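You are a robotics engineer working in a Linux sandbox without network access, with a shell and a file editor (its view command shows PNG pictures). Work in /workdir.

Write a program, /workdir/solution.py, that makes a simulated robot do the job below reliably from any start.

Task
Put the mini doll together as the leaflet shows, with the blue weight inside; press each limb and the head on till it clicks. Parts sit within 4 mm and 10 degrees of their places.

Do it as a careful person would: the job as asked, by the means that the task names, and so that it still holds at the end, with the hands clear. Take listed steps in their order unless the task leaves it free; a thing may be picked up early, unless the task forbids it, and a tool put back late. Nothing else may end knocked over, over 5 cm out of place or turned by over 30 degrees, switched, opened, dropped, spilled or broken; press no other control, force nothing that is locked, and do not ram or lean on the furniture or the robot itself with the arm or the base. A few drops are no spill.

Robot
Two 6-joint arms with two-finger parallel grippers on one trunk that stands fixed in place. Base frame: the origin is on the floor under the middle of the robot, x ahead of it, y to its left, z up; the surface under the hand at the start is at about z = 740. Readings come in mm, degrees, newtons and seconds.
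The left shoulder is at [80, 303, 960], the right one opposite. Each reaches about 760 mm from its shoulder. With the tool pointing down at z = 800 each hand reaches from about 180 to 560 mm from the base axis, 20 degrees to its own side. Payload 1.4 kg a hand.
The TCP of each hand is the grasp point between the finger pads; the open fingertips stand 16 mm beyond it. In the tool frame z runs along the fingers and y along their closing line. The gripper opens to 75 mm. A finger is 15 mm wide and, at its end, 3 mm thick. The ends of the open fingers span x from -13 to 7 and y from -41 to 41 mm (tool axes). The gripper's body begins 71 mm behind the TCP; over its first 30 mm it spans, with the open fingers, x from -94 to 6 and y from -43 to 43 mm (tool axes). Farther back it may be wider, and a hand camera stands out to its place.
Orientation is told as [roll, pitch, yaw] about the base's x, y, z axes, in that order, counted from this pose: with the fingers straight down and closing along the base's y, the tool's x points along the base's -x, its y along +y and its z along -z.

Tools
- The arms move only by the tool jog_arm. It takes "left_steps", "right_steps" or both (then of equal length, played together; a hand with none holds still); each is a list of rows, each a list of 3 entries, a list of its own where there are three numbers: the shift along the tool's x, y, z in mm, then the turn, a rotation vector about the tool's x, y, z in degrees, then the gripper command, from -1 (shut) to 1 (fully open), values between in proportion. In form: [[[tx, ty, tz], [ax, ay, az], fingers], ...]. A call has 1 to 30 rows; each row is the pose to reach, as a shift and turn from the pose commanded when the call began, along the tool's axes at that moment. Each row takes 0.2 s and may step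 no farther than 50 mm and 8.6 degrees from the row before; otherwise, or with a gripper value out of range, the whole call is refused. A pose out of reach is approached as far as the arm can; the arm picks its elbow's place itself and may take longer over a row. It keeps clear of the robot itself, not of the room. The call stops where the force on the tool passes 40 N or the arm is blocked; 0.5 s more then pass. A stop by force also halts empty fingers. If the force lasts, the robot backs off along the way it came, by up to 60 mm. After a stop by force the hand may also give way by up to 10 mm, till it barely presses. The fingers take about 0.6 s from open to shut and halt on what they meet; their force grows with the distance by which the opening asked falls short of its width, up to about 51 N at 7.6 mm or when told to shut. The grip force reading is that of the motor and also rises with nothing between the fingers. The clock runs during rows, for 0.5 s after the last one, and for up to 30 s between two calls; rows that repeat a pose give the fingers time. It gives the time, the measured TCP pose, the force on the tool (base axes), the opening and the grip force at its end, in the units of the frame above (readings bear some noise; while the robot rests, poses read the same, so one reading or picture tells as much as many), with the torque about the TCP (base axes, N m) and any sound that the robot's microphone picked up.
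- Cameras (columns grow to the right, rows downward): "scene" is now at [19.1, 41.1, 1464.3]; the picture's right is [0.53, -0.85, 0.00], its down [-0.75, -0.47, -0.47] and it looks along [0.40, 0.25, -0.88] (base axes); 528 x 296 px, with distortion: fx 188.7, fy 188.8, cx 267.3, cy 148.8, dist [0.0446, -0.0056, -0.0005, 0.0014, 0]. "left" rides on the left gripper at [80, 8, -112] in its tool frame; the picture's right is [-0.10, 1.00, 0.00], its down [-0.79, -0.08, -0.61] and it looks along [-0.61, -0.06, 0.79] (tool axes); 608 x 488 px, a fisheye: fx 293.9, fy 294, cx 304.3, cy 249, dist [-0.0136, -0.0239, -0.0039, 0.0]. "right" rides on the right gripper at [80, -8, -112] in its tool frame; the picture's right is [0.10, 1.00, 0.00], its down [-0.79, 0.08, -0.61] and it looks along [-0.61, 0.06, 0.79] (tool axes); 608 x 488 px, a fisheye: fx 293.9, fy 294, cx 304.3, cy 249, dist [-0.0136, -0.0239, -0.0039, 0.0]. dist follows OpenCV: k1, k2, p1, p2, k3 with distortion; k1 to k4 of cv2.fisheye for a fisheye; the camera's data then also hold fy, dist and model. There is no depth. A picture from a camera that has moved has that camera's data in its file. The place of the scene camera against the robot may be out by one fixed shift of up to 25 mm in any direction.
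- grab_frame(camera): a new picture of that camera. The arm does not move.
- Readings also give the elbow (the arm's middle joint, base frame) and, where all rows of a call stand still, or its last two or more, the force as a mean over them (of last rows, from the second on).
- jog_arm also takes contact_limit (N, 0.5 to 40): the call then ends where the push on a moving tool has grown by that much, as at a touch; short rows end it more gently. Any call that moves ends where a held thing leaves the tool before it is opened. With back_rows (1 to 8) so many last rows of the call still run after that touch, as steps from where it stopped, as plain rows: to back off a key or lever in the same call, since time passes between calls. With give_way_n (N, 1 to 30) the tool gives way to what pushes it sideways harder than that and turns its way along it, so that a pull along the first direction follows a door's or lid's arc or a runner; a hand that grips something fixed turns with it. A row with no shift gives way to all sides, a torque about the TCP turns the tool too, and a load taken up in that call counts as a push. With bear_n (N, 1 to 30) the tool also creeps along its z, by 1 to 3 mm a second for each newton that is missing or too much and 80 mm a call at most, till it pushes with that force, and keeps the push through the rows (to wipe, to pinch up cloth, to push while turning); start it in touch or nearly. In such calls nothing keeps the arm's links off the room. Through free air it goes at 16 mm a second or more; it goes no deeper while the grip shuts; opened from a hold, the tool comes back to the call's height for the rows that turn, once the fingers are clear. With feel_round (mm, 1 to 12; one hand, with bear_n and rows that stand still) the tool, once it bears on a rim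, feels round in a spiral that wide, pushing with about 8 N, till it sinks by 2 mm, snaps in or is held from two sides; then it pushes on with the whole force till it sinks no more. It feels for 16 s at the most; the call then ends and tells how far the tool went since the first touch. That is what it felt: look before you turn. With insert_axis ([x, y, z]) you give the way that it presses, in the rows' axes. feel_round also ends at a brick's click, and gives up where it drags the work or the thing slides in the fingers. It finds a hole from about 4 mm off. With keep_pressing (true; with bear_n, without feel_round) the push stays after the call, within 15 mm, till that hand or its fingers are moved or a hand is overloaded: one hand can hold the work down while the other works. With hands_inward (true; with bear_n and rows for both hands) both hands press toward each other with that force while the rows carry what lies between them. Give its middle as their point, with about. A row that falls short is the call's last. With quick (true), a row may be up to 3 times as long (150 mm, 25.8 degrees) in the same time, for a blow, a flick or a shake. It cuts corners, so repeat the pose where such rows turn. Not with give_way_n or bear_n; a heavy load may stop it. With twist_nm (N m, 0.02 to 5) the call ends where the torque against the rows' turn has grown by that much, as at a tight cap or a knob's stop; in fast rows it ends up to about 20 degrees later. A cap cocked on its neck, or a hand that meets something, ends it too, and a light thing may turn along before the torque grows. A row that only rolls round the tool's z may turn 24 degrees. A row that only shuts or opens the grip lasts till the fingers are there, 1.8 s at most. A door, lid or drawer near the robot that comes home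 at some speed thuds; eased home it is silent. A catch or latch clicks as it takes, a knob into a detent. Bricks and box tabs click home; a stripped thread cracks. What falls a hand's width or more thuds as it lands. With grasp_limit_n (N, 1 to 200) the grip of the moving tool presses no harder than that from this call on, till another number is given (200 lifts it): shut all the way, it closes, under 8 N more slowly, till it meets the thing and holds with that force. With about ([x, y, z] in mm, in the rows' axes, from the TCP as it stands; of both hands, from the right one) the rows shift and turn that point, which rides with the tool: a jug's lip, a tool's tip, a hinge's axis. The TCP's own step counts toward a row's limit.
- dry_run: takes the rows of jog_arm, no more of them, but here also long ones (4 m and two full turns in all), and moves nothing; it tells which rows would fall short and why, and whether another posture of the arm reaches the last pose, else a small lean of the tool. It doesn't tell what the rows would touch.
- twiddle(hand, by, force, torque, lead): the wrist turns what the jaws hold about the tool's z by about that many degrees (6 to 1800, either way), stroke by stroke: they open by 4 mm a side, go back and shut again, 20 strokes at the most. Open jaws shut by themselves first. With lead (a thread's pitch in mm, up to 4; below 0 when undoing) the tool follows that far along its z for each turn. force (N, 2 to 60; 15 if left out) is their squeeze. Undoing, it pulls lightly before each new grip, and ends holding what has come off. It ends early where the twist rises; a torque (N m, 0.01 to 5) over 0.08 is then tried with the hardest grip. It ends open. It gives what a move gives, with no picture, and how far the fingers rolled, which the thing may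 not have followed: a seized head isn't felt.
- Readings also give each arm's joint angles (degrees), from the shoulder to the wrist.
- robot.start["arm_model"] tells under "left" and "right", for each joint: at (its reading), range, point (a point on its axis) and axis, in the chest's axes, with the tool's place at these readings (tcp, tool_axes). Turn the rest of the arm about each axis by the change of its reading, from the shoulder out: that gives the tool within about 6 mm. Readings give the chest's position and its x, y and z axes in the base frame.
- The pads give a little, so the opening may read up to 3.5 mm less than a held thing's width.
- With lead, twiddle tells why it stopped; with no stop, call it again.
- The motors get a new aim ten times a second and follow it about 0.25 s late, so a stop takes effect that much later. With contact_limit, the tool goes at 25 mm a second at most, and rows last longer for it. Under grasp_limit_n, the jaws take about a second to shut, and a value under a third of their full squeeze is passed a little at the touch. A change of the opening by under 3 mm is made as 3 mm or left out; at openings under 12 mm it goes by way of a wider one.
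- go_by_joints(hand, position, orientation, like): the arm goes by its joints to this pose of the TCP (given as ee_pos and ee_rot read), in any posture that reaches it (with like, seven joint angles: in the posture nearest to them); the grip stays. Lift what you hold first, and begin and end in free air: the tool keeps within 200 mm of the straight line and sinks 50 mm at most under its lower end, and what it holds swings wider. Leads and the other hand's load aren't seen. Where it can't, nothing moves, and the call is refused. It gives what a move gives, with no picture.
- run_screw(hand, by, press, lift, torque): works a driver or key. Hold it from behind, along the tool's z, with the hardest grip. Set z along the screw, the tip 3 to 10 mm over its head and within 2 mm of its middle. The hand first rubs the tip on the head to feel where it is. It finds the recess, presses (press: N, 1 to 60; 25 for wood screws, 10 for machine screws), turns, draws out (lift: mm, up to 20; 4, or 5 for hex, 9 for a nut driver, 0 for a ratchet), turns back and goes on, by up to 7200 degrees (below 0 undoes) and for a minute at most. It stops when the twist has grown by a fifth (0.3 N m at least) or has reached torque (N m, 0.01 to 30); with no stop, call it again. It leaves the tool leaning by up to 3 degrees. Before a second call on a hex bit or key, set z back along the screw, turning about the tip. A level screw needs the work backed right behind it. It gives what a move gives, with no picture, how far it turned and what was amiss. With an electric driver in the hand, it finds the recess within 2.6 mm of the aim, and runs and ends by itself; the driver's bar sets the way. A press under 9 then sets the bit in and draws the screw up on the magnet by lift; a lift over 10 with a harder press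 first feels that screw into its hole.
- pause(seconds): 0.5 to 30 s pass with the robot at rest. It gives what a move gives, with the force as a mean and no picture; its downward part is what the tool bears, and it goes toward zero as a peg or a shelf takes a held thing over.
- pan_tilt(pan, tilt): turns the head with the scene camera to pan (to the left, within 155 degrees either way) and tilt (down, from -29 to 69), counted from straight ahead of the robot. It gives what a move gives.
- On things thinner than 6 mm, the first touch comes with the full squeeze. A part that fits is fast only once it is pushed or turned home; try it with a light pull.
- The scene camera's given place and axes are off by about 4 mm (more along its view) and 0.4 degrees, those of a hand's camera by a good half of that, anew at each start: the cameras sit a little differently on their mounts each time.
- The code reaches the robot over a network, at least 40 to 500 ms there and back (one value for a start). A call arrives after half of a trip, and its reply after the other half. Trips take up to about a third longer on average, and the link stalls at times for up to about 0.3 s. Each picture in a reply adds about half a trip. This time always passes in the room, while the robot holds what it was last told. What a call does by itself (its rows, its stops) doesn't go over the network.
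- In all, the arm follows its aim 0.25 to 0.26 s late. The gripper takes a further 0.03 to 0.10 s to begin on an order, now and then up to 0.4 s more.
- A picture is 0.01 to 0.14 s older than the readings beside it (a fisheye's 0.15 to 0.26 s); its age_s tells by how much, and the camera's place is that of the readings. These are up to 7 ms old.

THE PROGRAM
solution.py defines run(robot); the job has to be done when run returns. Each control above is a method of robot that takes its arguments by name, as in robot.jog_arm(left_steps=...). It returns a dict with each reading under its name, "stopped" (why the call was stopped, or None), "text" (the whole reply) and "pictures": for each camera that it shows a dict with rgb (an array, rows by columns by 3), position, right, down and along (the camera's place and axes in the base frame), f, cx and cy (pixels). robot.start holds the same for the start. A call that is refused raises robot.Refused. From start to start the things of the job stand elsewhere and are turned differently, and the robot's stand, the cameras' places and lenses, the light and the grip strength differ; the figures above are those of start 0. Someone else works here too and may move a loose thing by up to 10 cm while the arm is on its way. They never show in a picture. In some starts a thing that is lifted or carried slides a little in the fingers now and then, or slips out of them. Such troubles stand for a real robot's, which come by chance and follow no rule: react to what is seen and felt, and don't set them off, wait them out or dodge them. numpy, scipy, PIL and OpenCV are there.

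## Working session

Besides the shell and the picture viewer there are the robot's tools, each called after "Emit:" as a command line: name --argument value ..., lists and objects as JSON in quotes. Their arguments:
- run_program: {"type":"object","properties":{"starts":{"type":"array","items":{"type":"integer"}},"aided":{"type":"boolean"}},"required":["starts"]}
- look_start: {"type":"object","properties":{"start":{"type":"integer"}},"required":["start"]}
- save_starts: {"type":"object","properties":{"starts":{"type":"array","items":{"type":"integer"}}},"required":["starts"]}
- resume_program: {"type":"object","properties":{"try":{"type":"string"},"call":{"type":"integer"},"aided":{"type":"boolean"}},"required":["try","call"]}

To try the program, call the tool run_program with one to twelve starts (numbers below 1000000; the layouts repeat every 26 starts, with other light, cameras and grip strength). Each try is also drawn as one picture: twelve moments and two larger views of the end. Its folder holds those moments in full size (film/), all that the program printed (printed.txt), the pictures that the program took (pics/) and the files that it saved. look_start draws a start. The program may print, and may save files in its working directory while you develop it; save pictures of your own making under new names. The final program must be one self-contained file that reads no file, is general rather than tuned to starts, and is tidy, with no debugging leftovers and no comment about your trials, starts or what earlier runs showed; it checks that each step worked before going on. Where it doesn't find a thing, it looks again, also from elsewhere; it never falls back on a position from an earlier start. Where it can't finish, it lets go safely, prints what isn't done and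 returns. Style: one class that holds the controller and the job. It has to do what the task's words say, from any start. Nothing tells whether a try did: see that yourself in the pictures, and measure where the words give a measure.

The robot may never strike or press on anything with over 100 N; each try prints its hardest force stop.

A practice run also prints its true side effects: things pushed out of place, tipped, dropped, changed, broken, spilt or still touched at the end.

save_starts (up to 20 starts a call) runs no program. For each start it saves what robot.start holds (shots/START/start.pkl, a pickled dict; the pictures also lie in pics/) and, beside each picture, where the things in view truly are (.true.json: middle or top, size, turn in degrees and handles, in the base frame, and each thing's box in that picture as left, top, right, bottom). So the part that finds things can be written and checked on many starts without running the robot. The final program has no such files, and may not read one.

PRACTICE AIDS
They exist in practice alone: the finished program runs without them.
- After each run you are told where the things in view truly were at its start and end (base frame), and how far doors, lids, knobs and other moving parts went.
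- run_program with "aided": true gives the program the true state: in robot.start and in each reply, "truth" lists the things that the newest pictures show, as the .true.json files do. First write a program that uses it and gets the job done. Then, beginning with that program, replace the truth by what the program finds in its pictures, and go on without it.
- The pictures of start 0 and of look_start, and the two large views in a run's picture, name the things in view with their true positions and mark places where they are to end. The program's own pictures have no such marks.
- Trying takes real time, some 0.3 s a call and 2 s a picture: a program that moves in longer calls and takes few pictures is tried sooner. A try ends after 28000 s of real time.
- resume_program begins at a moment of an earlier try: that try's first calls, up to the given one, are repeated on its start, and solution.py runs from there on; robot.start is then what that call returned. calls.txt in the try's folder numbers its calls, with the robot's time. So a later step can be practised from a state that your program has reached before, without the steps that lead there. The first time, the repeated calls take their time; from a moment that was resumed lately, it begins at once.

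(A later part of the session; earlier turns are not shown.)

```bash
cd /workdir; cat src/a_geometry.py src/b_models.py
```

```text
"""Puts the mini doll together: weight, legs, arms, head and soother.

Millimetres, degrees and newtons throughout. A pose is a 4 x 4 matrix, a twist
is a shift followed by a rotation vector.
"""
from types import SimpleNamespace

import cv2
import numpy as np
from scipy import ndimage
from scipy.interpolate import PchipInterpolator
from scipy.spatial import ConvexHull

RAD = np.pi / 180
TABLE = 740.0
UP = np.array([0.0, 0.0, 1.0])


class Record(SimpleNamespace):
    """Plain data that equals only itself."""
    __eq__, __ne__, __hash__ = object.__eq__, object.__ne__, object.__hash__


# ------------------------------------------------------------------ geometry

def norm(v):
    return np.linalg.norm(v, axis=-1)


def unit(v):
    return np.asarray(v, float) / (norm(v)[..., None] + 1e-12)


def wrap(angle):
    return (angle + 180) % 360 - 180


def azimuth(v):
    return np.arctan2(v[..., 1], v[..., 0]) / RAD


def turn(axis, angle):
    """Pose(s) of a rotation about the x (0), y (1) or z (2) axis."""
    angle = np.asarray(angle, float) * RAD
    i, j = (axis + 1) % 3, (axis + 2) % 3
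    m = np.zeros(angle.shape + (4, 4))
    m[..., axis, axis] = m[..., 3, 3] = 1
    m[..., i, i] = m[..., j, j] = np.cos(angle)
    m[..., j, i] = np.sin(angle)
    m[..., i, j] = -np.sin(angle)
    return m


def shift(*p):
    """Pose(s) of a shift, given as one vector or as x, y, z."""
    p = np.asarray(p[0], float) if len(p) == 1 else np.stack(np.broadcast_arrays(*p), -1)
    m = np.zeros(p.shape[:-1] + (4, 4)) + np.eye(4)
    m[..., :3, 3] = p
    return m


def raised(m, height):
    return shift(0, 0, height) @ m


def inverse(m):
    return np.linalg.inv(m)


def apply(m, p):
    return np.asarray(p, float) @ np.swapaxes(m[..., :3, :3], -1, -2) + (
        m[..., None, :3, 3] if np.ndim(p) > 1 else m[..., :3, 3])


def moved_balls(m, balls):
    """Balls, as rows of x, y, z and radius, at the pose(s) m."""
    centres = apply(m, balls[..., :3])
    return np.concatenate([centres, np.broadcast_to(balls[..., 3:], centres.shape[:-1] + (1,))], -1)


def pose_of(twist):
    m = shift(twist[:3])
    m[:3, :3] = cv2.Rodrigues(np.asarray(twist[3:], float) * RAD)[0]
    return m


def twist_of(m):
    return np.r_[m[:3, 3], cv2.Rodrigues(m[:3, :3].copy())[0].ravel() / RAD]


def about(centre, twist):
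    """Pose that shifts a point and turns about it."""
    return shift(centre) @ pose_of(twist) @ shift(-np.asarray(centre))


def twist_about(centre, m):
    return twist_of(shift(-np.asarray(centre)) @ m @ shift(centre))


def adjoint(m):
    """Takes twists from the frame m to the frame in which m is given."""
    a = np.zeros((6, 6))
    a[:3, :3] = a[3:, 3:] = m[:3, :3]
    a[:3, 3:] = np.cross(m[:3, 3], m[:3, :3].T).T * RAD
    return a


def between(a, b, n):
    """n poses on the straight way from a to b, ending at b."""
    step = twist_of(inverse(a) @ b)
    return np.array([a @ pose_of(step * k / n) for k in range(1, n + 1)])


# ------------------------------------------------------------------ the arms

SIDE = {"left": 1, "right": -1}
OTHER = {"left": "right", "right": "left"}
DOWN = np.diag([-1.0, 1.0, -1.0, 1.0])
JOINT_LOW = np.array([-148, -88, 18, -88, 2, -118.0])
JOINT_HIGH = np.array([173, 118, 175, 88, 178, 118.0])
STIFFNESS = np.array([80, 80, 80, 10, 10, 10.0]) * RAD     # N m per degree
DEAD_BAND = np.array([0.25, 0.5, 0.45, 0.35, 0.42, 0.33])     # lag of a joint by friction
WRIST_TO_TCP = np.array([44, 0, 166.3])
OPEN = 75.0
FINGERS, HAND = 44, 69                                     # so many balls cover the fingers, and the whole hand
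STAND = np.array([[-300, -428, 800], [165, 428, 872.0]])   # the plate that carries the arms


def tool_pose(point, tilt, heading):
    """Fingers down, tilted towards the heading, closing level across it."""
    return shift(point) @ turn(2, heading) @ turn(1, -np.asarray(tilt)) @ DOWN


def links(hand, q):
    """Frames of the six joints and of the tool."""
    s, q = SIDE[hand], np.moveaxis(np.asarray(q, float), -1, 0)
    frames = [shift(60, 300 * s, 960) @ turn(2, -s * q[0])]
    for step in (shift(20, 0, 0) @ turn(1, q[1]), shift(0, 0, 264) @ turn(1, q[2] - 90),
                 shift(245, 0, 60) @ turn(1, q[3] - 90),
                 shift(0, 0, -74) @ turn(0, s * (q[4] - 90)), turn(2, s * q[5]),
                 DOWN @ shift(WRIST_TO_TCP)):
        frames.append(frames[-1] @ step)
    return frames


def forward(hand, q):
    return links(hand, q)[-1]


def joint_twists(hand, q):
    """Twist about the base's origin of a degree of each joint, as columns."""
    s = SIDE[hand]
    frames = links(hand, q)
    axes = np.array([f[:3, i] * sign for f, i, sign in
                     zip(frames, (2, 1, 1, 1, 0, 2), (-s, 1, 1, 1, s, s))])
    points = np.array([f[:3, 3] for f in frames[:6]])
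    return np.hstack([np.cross(points, axes) * RAD, axes]).T


def backward(hand, tool):
    """Joint angles for the tool pose(s); out of reach, the elbow comes out below its limit."""
    s = SIDE[hand]
    wrist = apply(tool, -WRIST_TO_TCP) - [60, 300 * s, 960]
    swing = azimuth(wrist)
    r = turn(2, -swing) @ tool @ DOWN
    pitch = np.arctan2(r[..., 0, 2], r[..., 2, 2])
    x = np.hypot(wrist[..., 0], wrist[..., 1]) + 74 * np.sin(pitch) - 20
    z = wrist[..., 2] + 74 * np.cos(pitch)
    upper, lower = 264, np.hypot(245, 60)
    bend = np.arccos(np.clip((x * x + z * z - upper ** 2 - lower ** 2) / (2 * upper * lower), -1, 1))
    q2 = (np.arctan2(x, z) - np.arctan2(lower * np.sin(bend), upper + lower * np.cos(bend))) / RAD
    q3 = (bend + np.arctan2(60, 245)) / RAD
    return np.stack([-s * swing, q2, q3, wrap(pitch / RAD - q2 - q3 + 180),
                     90 - s * np.arcsin(np.clip(r[..., 1, 2], -1, 1)) / RAD,
                     s * np.arctan2(r[..., 1, 0], r[..., 1, 1]) / RAD], -1)


def joint_margin(q):
    return np.minimum(q - JOINT_LOW, JOINT_HIGH - q).min(-1)


def hand_balls(opening):
    """Balls (x, y, z, radius) in the tool frame that cover the hand; the fingers come first."""
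    finger = [(4, 1.5, 12.5, 3.6), (3, 2, 7, 4.2), (-2, 2, 7, 4.2), (2.5, 2.5, 0, 4.8), (-6, 2.5, 0, 5.5),
              (2, 3, -9, 5.5), (-6, 3, -9, 6), (-14, 3, -9, 6), (1, 4.5, -20, 7), (-11, 4.5, -20, 7.5),
              (-22, 4, -20, 7), (-1, 7, -33, 9), (-17, 7, -33, 10), (-33, 6, -33, 9), (-3, 11, -50, 12),
              (-24, 11, -50, 13), (-46, 9, -48, 11), (-66, 9, -56, 10), (-86, 9, -62, 10),
              (-4, 11, -65, 11), (-26, 11, -65, 12), (-48, 11, -65, 12)]
    balls = [(x, s * (y + opening / 2), z, r) for s in (1, -1) for x, y, z, r in finger]
    balls += [(x, y, -80, 16) for x in (-8, -32, -56, -80) for y in (-32, -11, 11, 32)]
    balls += [(-44, 0, z, 33) for z in (-105, -135, -165)] + [(-85, 0, -103, 24)]
    balls += [(83, 0, -116, 22), (58, 0, -122, 11), (38, 0, -124, 11), (16, 0, -126, 12), (-4, 0, -128, 12)]
    return np.array(balls, float)


def arm_balls(hand, q):
    """Balls that cover the upper arm and the forearm."""
    joints = np.stack([frame[..., :3, 3] for frame in links(hand, q)[1:5]], -2)
    blend = np.array([np.interp(np.r_[0:2.01:0.25, 3], range(4), row) for row in np.eye(4)]).T
    centres = blend @ joints
    return np.concatenate([centres, np.full(centres.shape[:-1] + (1,), 42.0)], -1)


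def hand_hulls(opening):
    """Planes of the convex pieces of the hand that can hide things, in the tool frame."""
    pieces = [[(x, y, z) for x in (-94, 8) for y in (-50, 50) for z in (-57, -95)],
              [(x, y, z) for x in (-80, -12) for y in (-32, 32) for z in (-95, -230)],
              [(x, y, z) for x in (-20, 72) for y in (-10, 10) for z in (-115, -135)]]
    edge = [(8.5, 17.5, 4), (-2, 17.5, 4), (8.5, -10, 9), (8.5, -57, 25), (-68, -57, 22)]
    for s in (1, -1):
        pieces.append([(x, s * (opening / 2 + y), z) for x, z, thick in edge for y in (-1, thick)])
    return [ConvexHull(p).equations for p in pieces]


# ------------------------------------------------------- shapes of the parts
# The torso, head, weight and soother stand on their origin, with x to the doll's
# front. A limb has its origin in the mouth of its socket, x away from the torso.

SKIN, WHITE, HAIR, BLUE, TEAL, HOLE = range(1, 7)
VOXEL = 0.7


def smooth(rows, n):
    k = np.arange(len(rows))
    return PchipInterpolator(k, np.asarray(rows, float))(np.linspace(0, k[-1], n * k[-1] + 1))


def loft(centres, u, v, n):
    """Closed grid of points through rings with these centres and half axes."""
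    a = np.arange(n)[:, None] * 2 * np.pi / n
    grid = centres[:, None] + (1 + (np.pi / n) ** 2 / 3) * (np.cos(a) * u[:, None] + np.sin(a) * v[:, None])
    ends = [centres[i] + (grid[i] - centres[i]) * 0.01 for i in (0, -1)]
    return np.concatenate([ends[0][None], grid, ends[1][None]])


def lathe(rows, n):
    """Rings about z from rows of z, half x[, half y[, centre x]]."""
    rows = np.asarray(rows, float).T
    zero = 0 * rows[0]
    return loft(np.c_[rows[3] if len(rows) > 3 else zero, zero, rows[0]],
                np.c_[rows[1], zero, zero], np.c_[zero, rows[min(2, len(rows) - 1)], zero], n)


def egg(centre, radii, n=20):
    a = np.linspace(0.12, np.pi - 0.12, n // 2 + 1)
    return lathe(np.c_[-np.cos(a), np.sin(a)], n) * radii + centre


def stud(seat, radius):
    """A flat boss with its white peg."""
    rows = [(-10, radius), (-5, radius), (-2.5, radius), (-0.6, radius), (0, radius - 0.6),
            (0, 4.62), (2.4, 4.6), (4.8, 4.6), (7.1, 3.3)]
    return apply(seat @ turn(1, 90), lathe(rows, 28)), [SKIN] * 6 + [WHITE] * 4


HIP = {s: shift(24.55, 15.8 * s, 14.8) @ turn(2, 22.25 * s) for s in (1, -1)}
SHOULDER = {s: shift(2.94, 28.15 * s, 67.9) @ turn(2, 76.64 * s) for s in (1, -1)}


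def torso_shape():
    nappy = smooth([(2, 22.83, 25.82), (9.9, 24.13, 27.95), (17.9, 24.79, 28.53),
                    (26.8, 25.75, 29.13), (35.68, 24.98, 28.96)], 3)
    chest = smooth([(35.98, 24.73, 28.31), (44.7, 24.11, 28.04), (55.6, 23.45, 27.19),
                    (66.5, 22.52, 26.55), (74.5, 21.98, 24.87), (80.4, 21.29, 22.99),
                    (85.4, 18.1, 18.48), (88.4, 16.29, 16.03)], 3)
    neck = [(91.4, 13.73, 13.73), (94.3, 13.73, 13.73), (95.3, 12.22, 12.22), (95.3, 11.13, 11.13)]
    body = lathe(np.vstack([nappy, chest, neck]), 72)
    colours = [WHITE] * (len(nappy) + 1) + [SKIN] * (len(chest) + 3) + [HOLE]
    return ([(body, colours)] + [stud(seat, 12.24) for seat in HIP.values()]
            + [stud(seat, 10.26) for seat in SHOULDER.values()])


def leg_shape():
    rows = smooth([(0, 13.50, 13.62, 0), (6.90, 13.74, 13.82, 0), (14.71, 13.92, 13.83, -0.11),
                   (23.56, 13.63, 13.64, -0.14), (32.41, 12.20, 12.36, -0.80), (41.27, 11.16, 11.18, -2.11),
                   (49.19, 10.59, 10.64, -3), (57, 9.27, 9.35, -3.87), (64.91, 8.02, 8.02, -4.92),
                   (72.84, 7.09, 7.32, -5.84)], 4)
    shank = apply(turn(1, 90) @ turn(2, 180), lathe(np.vstack([(0, 4.80, 4.80, 0), rows]), 40))
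    return [(shank, [HOLE] + [SKIN] * (len(rows) + 1)),
            (egg((74.51, 0, 3.28), (6.06, 8.77, 16.96), 56), SKIN),
            (egg((75.12, 0, 15.89), (2.97, 8.42, 3.89), 28), SKIN)]


def arm_shape(side):
    rows = smooth([(0, 0, 0, 10.65, 10.68, 0), (7.25, 0, 0, 10.73, 10.82, 0),
                   (14.49, -0.09, 0.04, 10.97, 10.87, 2), (21.74, 0.67, 0.07, 10.52, 10.46, 12),
                   (29.2, 3.01, 0.11, 10.12, 9.94, 40), (29.61, 6.16, 0.24, 9.83, 9.68, 68),
                   (32.79, 18.63, 0.59, 8.42, 8.25, 78), (35.37, 27.95, 0.86, 7.46, 7.16, 80),
                   (36.46, 36.23, 1.29, 6.94, 6.67, 80), (36.36, 41.49, 1.44, 7.05, 8.04, 80)], 4)
    rows = np.vstack([(0, 0, 0, 4.8, 4.8, 0), rows])
    bend, zero = rows[:, 5] * RAD, 0 * rows[:, 0]
    limb = loft(rows[:, :3], np.c_[-np.sin(bend), np.cos(bend), zero] * rows[:, 3:4],
                np.c_[zero, zero, rows[:, 4]], 36)
    pieces = [(limb, [HOLE] + [SKIN] * len(rows)),
              (egg((36.41, 41.98, 1.39), (7.03, 8.98, 7.89)), SKIN),
              (egg((36.15, 48.15, 1.68), (5.22, 2.28, 9.05)), SKIN),
              (egg((31.09, 44.75, 2.11), (3.77, 2.57, 5.21)), SKIN)]
    return [(grid * [1, -side, 1], colour) for grid, colour in pieces]


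def head_shape():
    ball = egg((0, 0, 0), (1, 1, 1), 72)
    x, y, z = np.moveaxis(ball, 2, 0)
    bulge = -0.16 * x * z - 0.55 * z * (1 - z * z) - 0.08 * x * y * y + 0.6 * z * y * y
    skull = ball * ((29.93, 27.18, 30.61) + bulge[..., None]) + (1.12, 0, 36.43)
    pieces = [(lathe(np.c_[[0, 4, 8, 12, 17], np.linspace(17.72, 18.6, 5)], 48), SKIN), (skull, HAIR),
              (egg((9.14, 0, 22.37), (20.44, 22.37, 20.6), 48), SKIN),
              (egg((17.79, 0, 10.72), (6.76, 8.56, 8.96), 24), SKIN),
              (egg((28.52, 0, 27.36), (5.27, 4.53, 3.39), 16), SKIN),
              (egg((32.08, 0, 17.85), (2.96, 4.81, 2.63), 16), SKIN)]
    for s in (1, -1):
        pieces += [(egg((16.36, 10.66 * s, 21.24), (11.3, 10.26, 11.69), 24), SKIN),
                   (egg((0, 27 * s, 29.83), (4.78, 3.17, 7.06), 24), SKIN)]
    return pieces


def weight_shape():
    return [(lathe([(0, 9.4)] + [(z, 10.35) for z in np.linspace(1, 79.9, 21)] + [(80.9, 9.4)], 36), BLUE)]


def soother_shape():
    return [(lathe([(0, 10), (1.8, 10.16), (3.4, 6.8), (4.8, 4.55), (9.7, 4.3), (14.5, 4.1)], 32), TEAL)]


def mesh_edges(grid, colours):
    """Per edge: middle, the normals and colours of its two faces, length, way across it."""
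    beside = np.roll(grid, -1, 1)
    normal = unit(np.cross(beside[1:] - grid[:-1], grid[1:] - beside[:-1]))
    centre = (grid[1:] + grid[:-1] + beside[1:] + beside[:-1]) / 4
    normal *= np.sign(((centre - centre.mean((0, 1))) * normal).sum())
    along = [(grid[1:] + grid[:-1]) / 2, np.roll(normal, 1, 1), normal, colours, colours,
             norm(grid[1:] - grid[:-1]), centre - np.roll(centre, 1, 1)]
    around = [(grid + beside)[1:-1] / 2, normal[:-1], normal[1:], colours[:-1], colours[1:],
              norm(beside - grid)[1:-1], centre[1:] - centre[:-1]]
    return [np.concatenate([x.reshape(-1, *x.shape[2:]) for x in pair]) for pair in zip(along, around)]


def fill_voxels(model, grid, colours):
    points, labels = [], []
    closed = np.concatenate([grid, grid[:, :1]], 1)
    for a, b, colour in zip(closed, closed[1:], colours[:, 0]):
        band = np.linspace(a, b, int(norm(b - a).max() / VOXEL * 2) + 2)
        steps = int(norm(np.diff(band, axis=1)).max() / VOXEL * 2) + 2
        points.append(np.linspace(band[:, :-1], band[:, 1:], steps).reshape(-1, 3))
        labels.append(np.full(len(points[-1]), colour))
    index = ((np.concatenate(points) - model.corner) / VOXEL).astype(int)
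    low, high = index.min(0) - 1, index.max(0) + 2
    piece = np.zeros(high - low, np.uint8)
    piece[tuple((index - low).T)] = np.concatenate(labels)
    piece[ndimage.binary_fill_holes(piece > 0) & (piece == 0)] = np.bincount(colours.ravel()).argmax()
    room = model.voxels[tuple(map(slice, low, high))]
    room[room == 0] = piece[room == 0]


def build_model(pieces, balls):
    """Edges for the outline, voxels for what a part hides, balls for keeping clear of it."""
    pieces = [(grid, np.broadcast_to(np.reshape(colour, (-1, 1)), (len(grid) - 1, grid.shape[1])))
              for grid, colour in pieces]
    columns = [np.concatenate(c) for c in zip(*[mesh_edges(*piece) for piece in pieces])]
    model = Record(**dict(zip(("point", "normal1", "normal2", "colour1", "colour2", "length", "across"), columns)))
    low, high = model.point.min(0), model.point.max(0)
    model.middle, model.corner = (low + high) / 2, low - 3
    model.radius = norm(model.point - model.middle).max() + 1
    model.voxels = np.zeros(np.ceil((high - low + 6) / VOXEL).astype(int), np.uint8)
    for piece in pieces:
        fill_voxels(model, *piece)
    model.balls = np.array(balls, float)
    solid = model.voxels > 0
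    shell = np.random.default_rng(0).permutation(np.argwhere(solid & ~ndimage.binary_erosion(solid)))[:3500]
    model.cloud, model.cloud_colour = model.corner + VOXEL * (shell + 0.5), model.voxels[tuple(shell.T)]
    model.cloud_normal = -unit(np.stack(np.gradient(ndimage.gaussian_filter(solid * 1.0, 1.5)), -1)[tuple(shell.T)])
    model.hull = model.point[ConvexHull(model.point).vertices]
    model.colour = {BLUE: BLUE, TEAL: TEAL}.get(model.colour1[0], SKIN)
    return model


def build_models():
    pegs = [(*apply(seat, (2, 0, 0)), 6) for seat in (*HIP.values(), *SHOULDER.values())]
    models = {
        "torso": build_model(torso_shape(), [(0, y, z, r) for y in (-4, 4) for z, r in
                                             ((14, 25), (30, 26), (50, 24), (68, 22))] + [(0, 0, 85, 16)] + pegs),
        "leg": build_model(leg_shape(), [(6, 0, 0, 14), (21, 0, 0, 14), (36, 0, -1, 12), (49, 0, -3, 11),
                                         (61, 0, -4, 9), (73, 0, -4, 9), (74, 0, 11, 9)]),
        "head": build_model(head_shape(), [(1, 0, 36, 31), (0, 0, 8, 19), (16, 0, 20, 19)]),
        "weight": build_model(weight_shape(), [(0, 0, z, 11.5) for z in np.linspace(7, 74, 6)]),
        "soother": build_model(soother_shape(), [(0, 0, 2, 10), (0, 0, 10, 5)])}
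    head = models["head"]
    head.cloud_colour[head.cloud @ [-0.62, 0, 0.78] < 24] = SKIN
    for name, s in SIDE.items():
        models[name + " arm"] = build_model(arm_shape(s), [
            (5, 0, 0, 11), (16, 0, 0, 11), (28, -3 * s, 0, 10.5), (32, -16 * s, 0, 9),
            (35, -29 * s, 1, 8), (36, -42 * s, 1, 9)])
    return models


ROUND = ("weight", "soother")
REST = {"torso": np.eye(4), "head": np.eye(4), "weight": np.eye(4), "soother": np.eye(4), "leg": shift(0, 0, 13.6),
        **{name + " arm": shift(0, 0, 12.4) @ turn(1, 3.5) @ turn(0, 3.4 * s) for name, s in SIDE.items()}}


def ways_to_lie(kind, model, any_way):
    """Poses on a floor at z = 0, turned all round: as the part usually lies, or in any way."""
    if not any_way:
        return turn(2, np.arange(0, 360, 360 if kind in ROUND else 10)) @ REST[kind]
    if kind in ROUND:
        tilted = turn(1, [0, 60, 90, 120, 180])
    elif kind[-3:] in ("leg", "arm"):
        tilted = turn(0, np.arange(0, 360, 30))
    else:
        tilted = np.array([turn(1, tilt) @ turn(2, spin) for tilt in (0, 45, 90, 135, 180)
                           for spin in range(0, 360, 30 if tilt % 180 else 360)])
    tilted = shift(0, 0, -apply(tilted, model.hull)[..., 2].min(1)) @ tilted
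    return (turn(2, np.arange(0, 360, 15))[:, None] @ tilted).reshape(-1, 4, 4)
```

```bash
cd /workdir; cat src/c_vision.py src/d_plan.py
```

```text
# -------------------------------------------------------------------- vision

FOCAL = 294.0      # misfits are counted in pixels of a hand camera
GRID = 56          # a patch is compared with a part on so many cells squared
CELLS = np.stack(np.divmod(np.arange(GRID * GRID), GRID), 1)


def soft(x):
    return 1 / (1 + np.exp(-np.clip(x, -30, 30)))


def table_colour(rgb):
    """Median colour of the green table top, or None where too little of it shows."""
    small = cv2.blur(rgb, (5, 5))[::3, ::3].astype(float)
    green = (small[..., 1] > 1.05 * small[..., [0, 2]].max(2)) & (small[..., 1] > 50)
    if green.sum() < 500:
        return None
    return np.median(small[green] / small[green][:, 1:2], 0) * np.median(small[green][:, 1])


def camera_pose(picture):
    z = unit(picture["along"])
    x = unit(np.cross(picture["down"], z))
    pose = shift(picture["position"])
    pose[:3, :3] = np.c_[x, np.cross(z, x), z]
    return pose


def make_view(picture, table):
    """Lens data and, for each colour of the parts, how much each pixel looks like it."""
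    view = Record(focal=np.array([picture["f"], picture["fy"]]), centre=np.array([picture["cx"], picture["cy"]]),
                  lens=[*picture["dist"][3::-1], 1], rgb=picture["rgb"])
    image = (picture["rgb"] * (np.array([0.84, 1, 0.84]) * table[1] / table)).astype(np.float32)
    r, g, b = cv2.split(image)
    view.tone = cv2.merge([0.12 * (r + g + b), r - g, 0.5 * (g - b)])
    r, g, b = cv2.split(cv2.GaussianBlur(image, (0, 0), 0.7))
    red, blue = np.log((r + 4) / (g + 4)), np.log((b + 4) / (g + 4))
    light = (r + g + b) / np.float32(2.68 * table[1])
    skin = np.maximum(soft((red - 0.27) / 0.04) * soft((-blue - 0.14) / 0.05),
                      soft((red - 0.1) / 0.05) * soft((1 - light) / 0.1) * soft((-blue - 0.05) / 0.05))
    grey = soft((0.2 - red) / 0.04) * soft((red + 0.095) / 0.02) * soft((blue + 0.28) / 0.05)
    view.like = {
        SKIN: skin, HAIR: skin,
        WHITE: grey * soft((light - 0.45) / 0.08) * soft((0.12 - blue) / 0.04),
        BLUE: soft((blue - 0.03) / 0.035) * soft((-red - 0.14) / 0.04),
        TEAL: soft((-red - 0.3) / 0.035) * soft((blue + 0.2) / 0.04) * soft((0.1 - blue) / 0.04),
        HOLE: np.clip(0.3 - 0.9 * np.log(light + 0.02), 0, 3) * soft((red - 0.1) / 0.05)}
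    view.green = (soft((-red - 0.06) / 0.025) * soft((-blue - 0.04) / 0.03) * soft((red + 0.36) / 0.03)
                  * soft((light - 0.13) / 0.03))
    view.ground = np.maximum(view.green, soft((red - 0.05) / 0.015) * soft((blue - 0.01) / 0.02))
    shade = np.log(image[..., 0] + 10)
    view.rough = np.minimum(np.abs(shade - cv2.medianBlur(shade, 3)), 0.08)
    view.dark = grey * soft((0.62 - light) / 0.06)
    view.black = grey * soft((0.42 - light) / 0.05)
    return view


def project(view, p):
    """Pixels of points in the camera frame."""
    r = norm(p[..., :2])[..., None] + 1e-9
    t = np.arctan2(r, p[..., 2:])
    return view.centre + view.focal * p[..., :2] / r * np.where(t < 1.45, t * np.polyval(view.lens, t * t), 9)


def rays_of(view, uv):
    """Unit rays in the camera frame through these pixels."""
    xy = (uv - view.centre) / view.focal
    t = r = norm(xy)[..., None] + 1e-9
    for _ in range(6):
        t = r / np.polyval(view.lens, t * t)
    return np.concatenate([xy / r * np.sin(t), np.cos(t)], -1)


def in_picture(view, uv, border=1):
    inside = ((uv > border) & (uv < np.array(view.green.shape[::-1]) - 1 - border)).all(-1)
    return inside & (norm(uv - view.centre) < 301 - border)


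def sample(image, uv):
    if uv.ndim == 2:
        return sample(image, uv[:, None])[:, 0]
    uv = uv.astype(np.float32)
    return cv2.remap(image, uv[..., 0], uv[..., 1], cv2.INTER_LINEAR)


def cast_on_model(model, pose, rays):
    """Distance and colour of what the camera's rays first hit of a part."""
    eye, rays = inverse(pose)[:3, 3], rays @ pose[:3, :3]
    distance, colour = np.full(len(rays), np.inf), np.zeros(len(rays), np.uint8)
    middle = rays @ (model.middle - eye)
    near = np.flatnonzero(norm(model.middle - eye) ** 2 - middle ** 2 < model.radius ** 2)
    if len(near):
        t = middle[near, None] + np.arange(-model.radius, model.radius, 1.2)
        index = ((eye - model.corner + t[..., None] * rays[near, None]) / VOXEL).astype(int)
        index = np.clip(index, 0, np.array(model.voxels.shape) - 1)
        hits = model.voxels[index[..., 0], index[..., 1], index[..., 2]] * (t > 0)
        first = np.arange(len(near)), (hits > 0).argmax(1)
        colour[near] = hits[first]
        distance[near] = np.where(hits[first] > 0, t[first], np.inf)
    return distance, colour


def cast_on_hulls(hulls, rays):
    """Distance at which the camera's rays first enter one of these convex bodies."""
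    distance = np.full(len(rays), np.inf)
    for planes in hulls:
        slope = rays @ planes[:, :3].T + 1e-12
        t = -planes[:, 3] / slope
        enter, leave = np.where(slope < 0, t, -np.inf).max(1), np.where(slope > 0, t, np.inf).min(1)
        distance = np.where((enter < leave) & (enter > 0), np.minimum(distance, enter), distance)
    return distance


def doubled(point, outward, length, colour):
    """Which outline points have another edge just outside them, closer than the voxels can tell."""
    sight, depth = unit(point), norm(point)[:, None]
    out, along = (depth * way @ sight.T for way in (outward, np.cross(outward, sight)))
    return ((out > 0.15) & (out < 1.6) & (np.abs(along) < 0.6 * length) & (outward @ outward.T > 0.8)
            & (colour[:, None] == colour)).any(1)


def outline(view, model, pose, around):
    """The points of a part's outline and markings that should show at this pose."""
    sight = model.point - inverse(pose)[:3, 3]
    facing1, facing2 = (sight * model.normal1).sum(1), (sight * model.normal2).sum(1)
    marking = (model.colour1 != model.colour2) & (facing1 < 0) & (facing2 < 0)
    k = np.flatnonzero(((facing1 * facing2 < 0) | marking) & (model.length > 0.15))
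    facing1, facing2, marking, sight = facing1[k], facing2[k], marking[k], unit(sight[k])
    colour1, colour2, across = model.colour1[k], model.colour2[k], model.across[k]

    tangent = unit(np.cross(across, model.normal1[k] + model.normal2[k]))
    sideways = np.cross(tangent, sight)
    sideways *= np.sign((sideways * across).sum(1) * np.where((colour1 == WHITE) | (colour2 == HOLE), -1, 1))[:, None]
    outward = np.abs(facing2)[:, None] * model.normal1[k] + np.abs(facing1)[:, None] * model.normal2[k]
    outward = unit(np.where(marking[:, None], sideways, outward))
    hole = (colour1 == HOLE) | (colour2 == HOLE)
    colour = np.where(marking, np.where(hole, HOLE, SKIN), np.where(facing1 < 0, colour1, colour2))
    length = model.length[k] * np.abs((tangent * np.cross(outward, sight)).sum(1))

    point, outward = apply(pose, model.point[k]), outward @ pose[:3, :3].T
    depth, rays = norm(point), unit(point + 1.3 * outward)
    distance, behind = np.full(len(k), np.inf), np.zeros(len(k), int)
    for other, place in [(model, pose)] + around.parts + [(m, pose @ p) for m, p in around.riders]:
        d, c = cast_on_model(other, place, rays)
        behind, distance = np.where(d < distance, c, behind), np.minimum(distance, d)
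    alike = (behind == colour) | (np.isin(behind, (SKIN, HAIR, HOLE)) & np.isin(colour, (SKIN, HAIR)))
    swap = (colour == WHITE) & (behind == SKIN)
    colour, behind = np.where(swap, SKIN, colour), np.where(swap, WHITE, behind)
    outward[swap] *= -1
    frontal = -np.maximum(facing1, facing2) / depth > 0.25
    shows = np.where(marking, (distance > depth - 5) & ((behind == WHITE) | hole) & frontal,
                     (distance > depth - 1.5) & ~alike)
    shows &= (cast_on_hulls(around.hulls, rays) > depth) & in_picture(view, project(view, point), 6)
    shows[shows] = ~doubled(point[shows], outward[shows], length[shows], colour[shows])
    by_hand = cast_on_hulls([planes - [0, 0, 0, 5] for planes in around.hulls], rays[shows]) < depth[shows] + 8
    return Record(local=model.point[k][shows], point=point[shows], outward=outward[shows], colour=colour[shows],
                  behind=behind[shows], length=np.minimum(length * FOCAL / depth, 4)[shows], by_hand=by_hand)


def find_edges(view, line, reach):
    """Seeks the edge within so many pixels of each outline point; notes its plane and how sure it is."""
    sight = unit(line.point)
    steps = np.arange(-reach - 5, reach + 5.01, 0.5)
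    uv = project(view, sight[:, None] + steps[:, None] * line.outward[:, None] / FOCAL)
    like = np.zeros(uv.shape[:2], np.float32)
    for colour in np.unique(line.colour):
        like[line.colour == colour] = sample(view.like[colour], uv[line.colour == colour])
    tone, inside = sample(view.tone, uv), in_picture(view, uv)
    rows, j = np.arange(len(sight)), np.arange(8, len(steps) - 8)

    def mean(values, first, last):
        return sum(values[:, j + t] for t in range(first, last + 1)) / (last - first + 1)

    change = mean(tone, -4, -2) - mean(tone, 2, 4)
    within = mean(like, -6, -3)
    score = np.maximum(np.clip(within - mean(like, 3, 6), 0, 1) * norm(change) / (norm(change) + 10),
                       np.clip(within, 0, 1) * 0.5 * soft((norm(change) - 9) / 2)) * inside[:, j - 8] * inside[:, j + 8]
    best = (score * np.exp(-0.5 * (steps[j] / (reach + 1)) ** 2)).argmax(1)
    slope = np.einsum("ijk,ik->ij", tone[:, :-2] - tone[:, 2:], unit(change[rows, best]))
    window = j[best, None] + np.arange(-3, 4)
    window = window[rows, slope[rows[:, None], window - 1].argmax(1), None] + np.arange(-3, 4)
    slope = slope[rows[:, None], window - 1]
    slope = np.clip(slope - 0.4 * slope.max(1, keepdims=True), 0, None) + 1e-9
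    line.offset = (slope * steps[window]).sum(1) / slope.sum(1)
    line.plane = line.outward - line.offset[:, None] / FOCAL * sight
    finger = np.where((line.behind == WHITE)[:, None], sample(view.black, uv), sample(view.dark, uv))
    line.clear = 1 - line.by_hand * mean(finger, 3, 8)[rows, best]
    line.sure = np.clip((score[rows, best] * line.clear - 0.15) / 0.3, 0, 1)


def fit_part(view, model, expected, spread, around, start=None, reaches=(8, 5, 3, 2, 2)):
    """Pose in the camera frame at which a part's outline lies on the picture's edges.

    Twists are taken about the part's middle. Besides the pose, the result holds what
    the picture alone says there (information, gradient) and the share that matches.
    """
    pose = expected if start is None else start
    prior = np.linalg.inv(spread)
    anchor = apply(expected, model.middle)
    for reach in reaches:
        line = outline(view, model, pose, around)
        if len(line.point) < 8:
            return Record(pose=pose, match=0.0, shown=0.0, matched=0.0, oddness=0.0)
        find_edges(view, line, reach)
        scale = max(0.4, reach / 4)
        for power in (1, 1.5, 1.5, None):
            point, middle = apply(pose, line.local), apply(pose, model.middle)
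            slope = FOCAL / norm(point)[:, None] * line.plane
            misfit = (slope * point).sum(1)
            slope = np.c_[slope, np.cross(point - middle, slope) * RAD]
            weight = line.sure * line.length / (1 + (misfit / scale) ** 2) ** (power or 1.5)
            weight /= 6 * scale ** 2 * (1 + (150 / norm(point)) ** 2)
            information, gradient = slope.T @ (slope * weight[:, None]), slope.T @ (weight * misfit)
            away = twist_about(anchor, pose @ inverse(expected))
            if power:
                pose = about(middle, -np.linalg.solve(information + prior, gradient + prior @ away)) @ pose
    shown = (line.length * np.maximum(line.clear, 0.3)).sum()
    matched = (line.sure * line.length * np.exp(-misfit ** 2 / (2 + (120 / norm(point)) ** 2))).sum()
    return Record(pose=pose, information=information, gradient=gradient, shown=shown, matched=matched,
                  match=matched / (shown + 1e-9), oddness=away @ prior @ away)


def patches(view, colour, taken):
    """The free patches of a colour that the table mostly surrounds, each sampled on a grid about its centre."""
    labels = ndimage.label((view.like[colour] > 0.5) & ~taken)[0]
    whites = ndimage.label(ndimage.binary_opening((view.like[WHITE] > 0.5) & ~taken, np.ones((3, 3))))[0]
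    for k in np.flatnonzero(np.bincount(labels.ravel())[1:] > (200 if colour == SKIN else 50)) + 1:
        own = labels == k
        away, size = cv2.distanceTransform((~own).astype(np.uint8), cv2.DIST_L2, 3), np.sqrt(own.sum())
        if view.ground[(away > 2) & (away < 6)].mean() < 0.4:
            continue
        white = np.isin(whites, np.setdiff1d(whites[away < 0.3 * size], whites[away > 0.8 * size]))
        own |= np.isin(labels, np.setdiff1d(labels[ndimage.binary_dilation(white, iterations=2)],
                                            labels[away > 0.8 * size]))
        own = ndimage.binary_fill_holes(own | white) & ~white
        patch = Record(cell=size / 16, centre=np.argwhere(own).mean(0)[::-1])
        uv = patch.centre + patch.cell * (CELLS + 0.5 - GRID / 2)
        own, white, patch.rough = (sample(cv2.GaussianBlur(x.astype(np.float32), (0, 0), 0.5 * patch.cell), uv)
                                   for x in (own, white, view.rough))
        cover = np.minimum(3, 1 / (own + white + 1e-6))
        patch.own, patch.white, patch.inner = own * cover, white * cover, own > 0.98
        yield patch


def likeness(view, model, poses, patch):
    """How well the part at these poses looks like the patch, and how far in pixels it is off centre."""
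    points = apply(poses, model.cloud)
    index = np.clip((project(view, points) - patch.centre) / patch.cell + GRID / 2, 0, GRID - 1).astype(int)
    facing = (points * (model.cloud_normal @ np.swapaxes(poses[:, :3, :3], 1, 2))).sum(2) < 0
    index = (index[..., 0] * GRID + index[..., 1]) * facing
    order, rows = np.argsort(-norm(points), 1), np.arange(len(poses))[:, None]
    drawn = np.zeros((len(poses), GRID * GRID), np.uint8)
    drawn[rows, index[rows, order]] = model.cloud_colour[order]
    drawn[:, 0] = 0
    white = drawn == WHITE
    own = (drawn > 0) & ~white
    both = (drawn > 0) @ (patch.own + patch.white) + own @ patch.own + white @ patch.white
    score = both / ((drawn > 0).sum(1) + patch.own.sum() + patch.white.sum())
    if patch.inner.sum() > 20:
        rough, hair = patch.rough[patch.inner], drawn[:, patch.inner] == HAIR
        score += 0.04 * unit(hair - hair.mean(1, keepdims=True)) @ unit(rough - rough.mean())
    return score, patch.cell * (patch.own @ CELLS / patch.own.sum() - own @ CELLS / (own.sum(1)[:, None] + 1e-9))


def guess_poses(view, camera, model, ways, patch):
    """Poses in the camera frame at which a part that lies on the table in these ways covers the patch."""
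    middles, uv = apply(ways, model.middle), np.tile(patch.centre, (len(ways), 1))
    for _ in range(2):
        rays = rays_of(view, uv) @ camera[:3, :3].T
        reach = (TABLE + middles[:, 2:] - camera[2, 3]) / np.minimum(rays[:, 2:], -0.1)
        poses = inverse(camera) @ shift(camera[:3, 3] + reach * rays - middles) @ ways
        score, miss = likeness(view, model, poses, patch)
        uv = uv + miss
    return poses, score


def identify(view, camera, model, ways, patch, around, tries):
    """The best fit of a part to the patch, if it lies in one of these ways."""
    poses, scores = guess_poses(view, camera, model, ways, patch)
    best = Record(merit=0.0)
    for _ in range(tries):
        k = scores.argmax()
        if scores[k] < 0.72:
            break
        middle, up = apply(poses[k], model.middle), camera[2, :3]
        spread = np.diag([3.0] * 3 + [4.0] * 3) ** 2
        spread[:3, :3] += 0.06 ** 2 * np.outer(middle, middle)
        spread[3:, 3:] += 10 ** 2 * np.outer(up, up)
        fit = fit_part(view, model, poses[k], spread, around, reaches=(6, 4, 3, 2))
        fit.likeness = likeness(view, model, fit.pose[None], patch)[0][0]
        fit.merit = fit.likeness + 0.4 * (fit.match - 1) - 0.004 * fit.oddness
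        best = fit if fit.merit > best.merit else best
        scores[(poses[:, :3, :3] * poses[k, :3, :3]).sum((1, 2)) > 2.7] = 0
    return best


# ------------------------------------------------------ room, grasps and jobs

MAP_CORNER, MAP_CELL = np.array([-100.0, -900.0]), 10.0
MAP = np.dstack([np.moveaxis(np.indices((120, 180)), 0, 2) * MAP_CELL + MAP_CORNER, np.full((120, 180), TABLE)])
TALL = TABLE + 275      # whatever stands on the table and is no part is taken to reach so high


def map_room(shots, balls):
    """From pictures with their cameras' poses: distances to the edge of the bare table and to tall things."""
    votes = np.zeros((2,) + MAP.shape[:2])
    for camera, view in shots:
        points, things = apply(inverse(camera), MAP), moved_balls(inverse(camera), balls)
        uv = project(view, points)
        hidden = (norm(things[:, :3]) ** 2 - (unit(points) @ things[:, :3].T) ** 2 < (things[:, 3] + 10) ** 2).any(-1)
        hidden |= (box_gap(camera[:3, 3] + (MAP - camera[:3, 3]) * (1 - 110 / (camera[2, 3] - TABLE)), STAND) < 20)
        weight = in_picture(view, uv, 4) * ~hidden * (1 - sample(view.dark, uv)) * (400 / norm(points)) ** 3
        votes += weight * (np.array([sample(view.ground, uv), sample(view.green, uv)]) - 0.5)
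    under = (norm(MAP[..., None, :2] - balls[:, :2]) < balls[:, 3] + 25).any(-1)
    flat, bare = (ndimage.binary_closing((v > 0.02) | under, iterations=2) for v in votes)
    flat = ndimage.binary_opening(flat, iterations=2)
    top = np.zeros(flat.shape, np.uint8)
    if flat.any():
        cv2.fillConvexPoly(top, cv2.convexHull(np.argwhere(flat)[:, ::-1].astype(np.int32)), 1)
    tall = ndimage.binary_opening((top > 0) & ~flat & (votes[0] < 0), iterations=4)
    tall = ndimage.binary_dilation(tall, iterations=8, mask=~flat)
    tall[-1, -1] = True
    return Record(edge=ndimage.distance_transform_edt(bare) * MAP_CELL - 5, flat=flat,
                  tall=ndimage.distance_transform_edt(~tall) * MAP_CELL - 5)


def on_map(field, points):
    index = np.moveaxis((points[..., :2] - MAP_CORNER) / MAP_CELL, -1, 0)
    return ndimage.map_coordinates(field, index.reshape(2, -1), order=1, mode="nearest").reshape(index.shape[1:])


def box_gap(points, box):
    return norm(np.maximum(np.maximum(box[0] - points, points - box[1]), 0))


def ball_gaps(balls, others, from_above=False):
    """Least gap between each set of balls and each of the others; from above, also on the way down."""
    balls, others = balls.astype(np.float32), others.astype(np.float32)
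    x, y, z = (balls[..., k, None] - others[:, k] for k in range(3))
    z = np.maximum(z, 0) if from_above else z
    return (np.sqrt(x * x + y * y + z * z) - balls[..., 3:]).min(-2) - others[:, 3]


TILTS = np.arange(-32, 65, 8)
# For each kind: the opening, the point of the tool that takes it, how near the fingertips may come to
# the table, and lines through it that can be pinched (point, direction, whether it can be pressed on so).
HOLDS = {
    "torso": (OPEN, (-2, 0, 0), 3, [((0, 0, z), (0, 0, 1), True) for z in (44, 52, 60)]),
    "head": (OPEN, (0, 0, 6), 3, [((1, 0, 38), (0, 0, 1), True)]),
    "weight": (48, (1, 0, 9), 3, [((0, 0, 73), (0, 0, 1), True)]),
    "soother": (32, (2, 0, 10), 4.5, [((0, 0, 10), (0, 0, 1), True)]),
    "leg": (50, (1, 0, 9), 3, [((44, 0, -2.4), (1, 0, 0), True), ((51, 0, -3.2), (1, 0, 0), True)]),
    **{name + " arm": (42, (1, 0, 9), 3, [((12, 0, 0), (1, 0, 0), True), ((15, 0, 0), (1, 0, 0), True),
                                          ((33, -20 * s, 0.6), (0.25, -0.97 * s, 0), False)])
       for name, s in SIDE.items()}}


def grasps_of(kind, lying):
    """Tool poses, in its own frame, that take a part which lies so on the table; their tilts; which are firm."""
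    opening, pinch, floor, lines = HOLDS[kind]
    tools, tilts, firm = [], [], []
    for point, direction, is_firm in lines:
        direction = lying[:3, :3] @ direction
        if abs(direction[2]) < 0.7 and kind != "head":
            headings = azimuth(direction) + np.array([0, 180])
        elif kind == "torso":
            headings = azimuth(lying[:3, 1]) + np.add.outer([0, 180], [-12, 0, 12]).ravel()
        else:
            headings = azimuth(lying[:3, 0]) + np.arange(0, 360, 15)
        tools.append(tool_pose(apply(lying, point), TILTS[:, None], headings).reshape(-1, 4, 4) @ shift(-np.array(pinch)))
        tilts.append(np.repeat(TILTS, len(headings)))
        firm.append(np.full(len(tools[-1]), is_firm))
    tools = np.concatenate(tools)
    fingers = moved_balls(tools, hand_balls(opening)[:FINGERS])
    tools = raised(tools, np.maximum(TABLE + floor - (fingers[..., 2] - fingers[..., 3]).min(1), 0))
    return Record(tools=inverse(lying) @ tools, tilts=np.concatenate(tilts), firm=np.concatenate(firm))


def tilt_of(tools):
    """How far the fingers lean from straight down; above 0 where the camera is underneath."""
    return np.arctan2(-tools[..., 2, 0], -tools[..., 2, 2]) / RAD


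SPINS = turn(2, np.arange(0, 360, 15))
NECK = 95.3
MOUTH = shift(35.2, 0, 17.85) @ turn(1, 90)
ON_NECK = shift(0, 0, 90.0)


def list_jobs():
    """The leaflet's steps. Seats are in the torso's frame, and out is the way by which a part leaves its seat.

    Samples are typical tool poses and holds those of the hand that steadies the torso; tilts are the
    least and the best for the hand that brings the part.
    """
    def above(z):
        return tool_pose((0, 0, z), np.array([[8], [32]]), np.arange(0, 360, 60)).reshape(-1, 4, 4)

    def limb(kind, seat, side, rank, point, tilts):
        holds = tool_pose(np.array([(0, 0, z) for z in (44, 52, 60)])[:, None, None], np.array([[56], [62]]),
                          side * np.array([79, 85, 90, 96])).reshape(-1, 4, 4) @ shift(2, 0, -5)
        return Record(kind=kind, rank=rank, seats=seat[None], out=seat[:3, 0], entry=7.1, tilts=tilts, holds=holds,
                      samples=seat @ tool_pose(point, np.array([44, 48]), 180))

    jobs = [Record(kind="weight", rank=0, seats=raised(SPINS, 24), out=UP, entry=NECK - 24, tilts=(-20, 16), holds=None,
                   samples=above(125))]
    jobs += [limb("leg", HIP[s], s, 1, (53, 0, 5.5), (38, 56)) for s in (1, -1)]
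    jobs += [limb(name + " arm", SHOULDER[s], s, 2, (20, 0, 7), (42, 50)) for name, s in SIDE.items()]
    jobs += [Record(kind="head", rank=3, seats=ON_NECK[None], out=UP, entry=6, tilts=(-20, 16), holds=None,
                    samples=above(135)),
             Record(kind="soother", rank=4, seats=ON_NECK @ MOUTH @ SPINS, out=np.array([1.0, 0, 0]), entry=0,
                    tilts=(-90, 60), holds=None, samples=tool_pose((52, 0, 114), 66, np.array([160, 180, 200])))]
    return jobs
```

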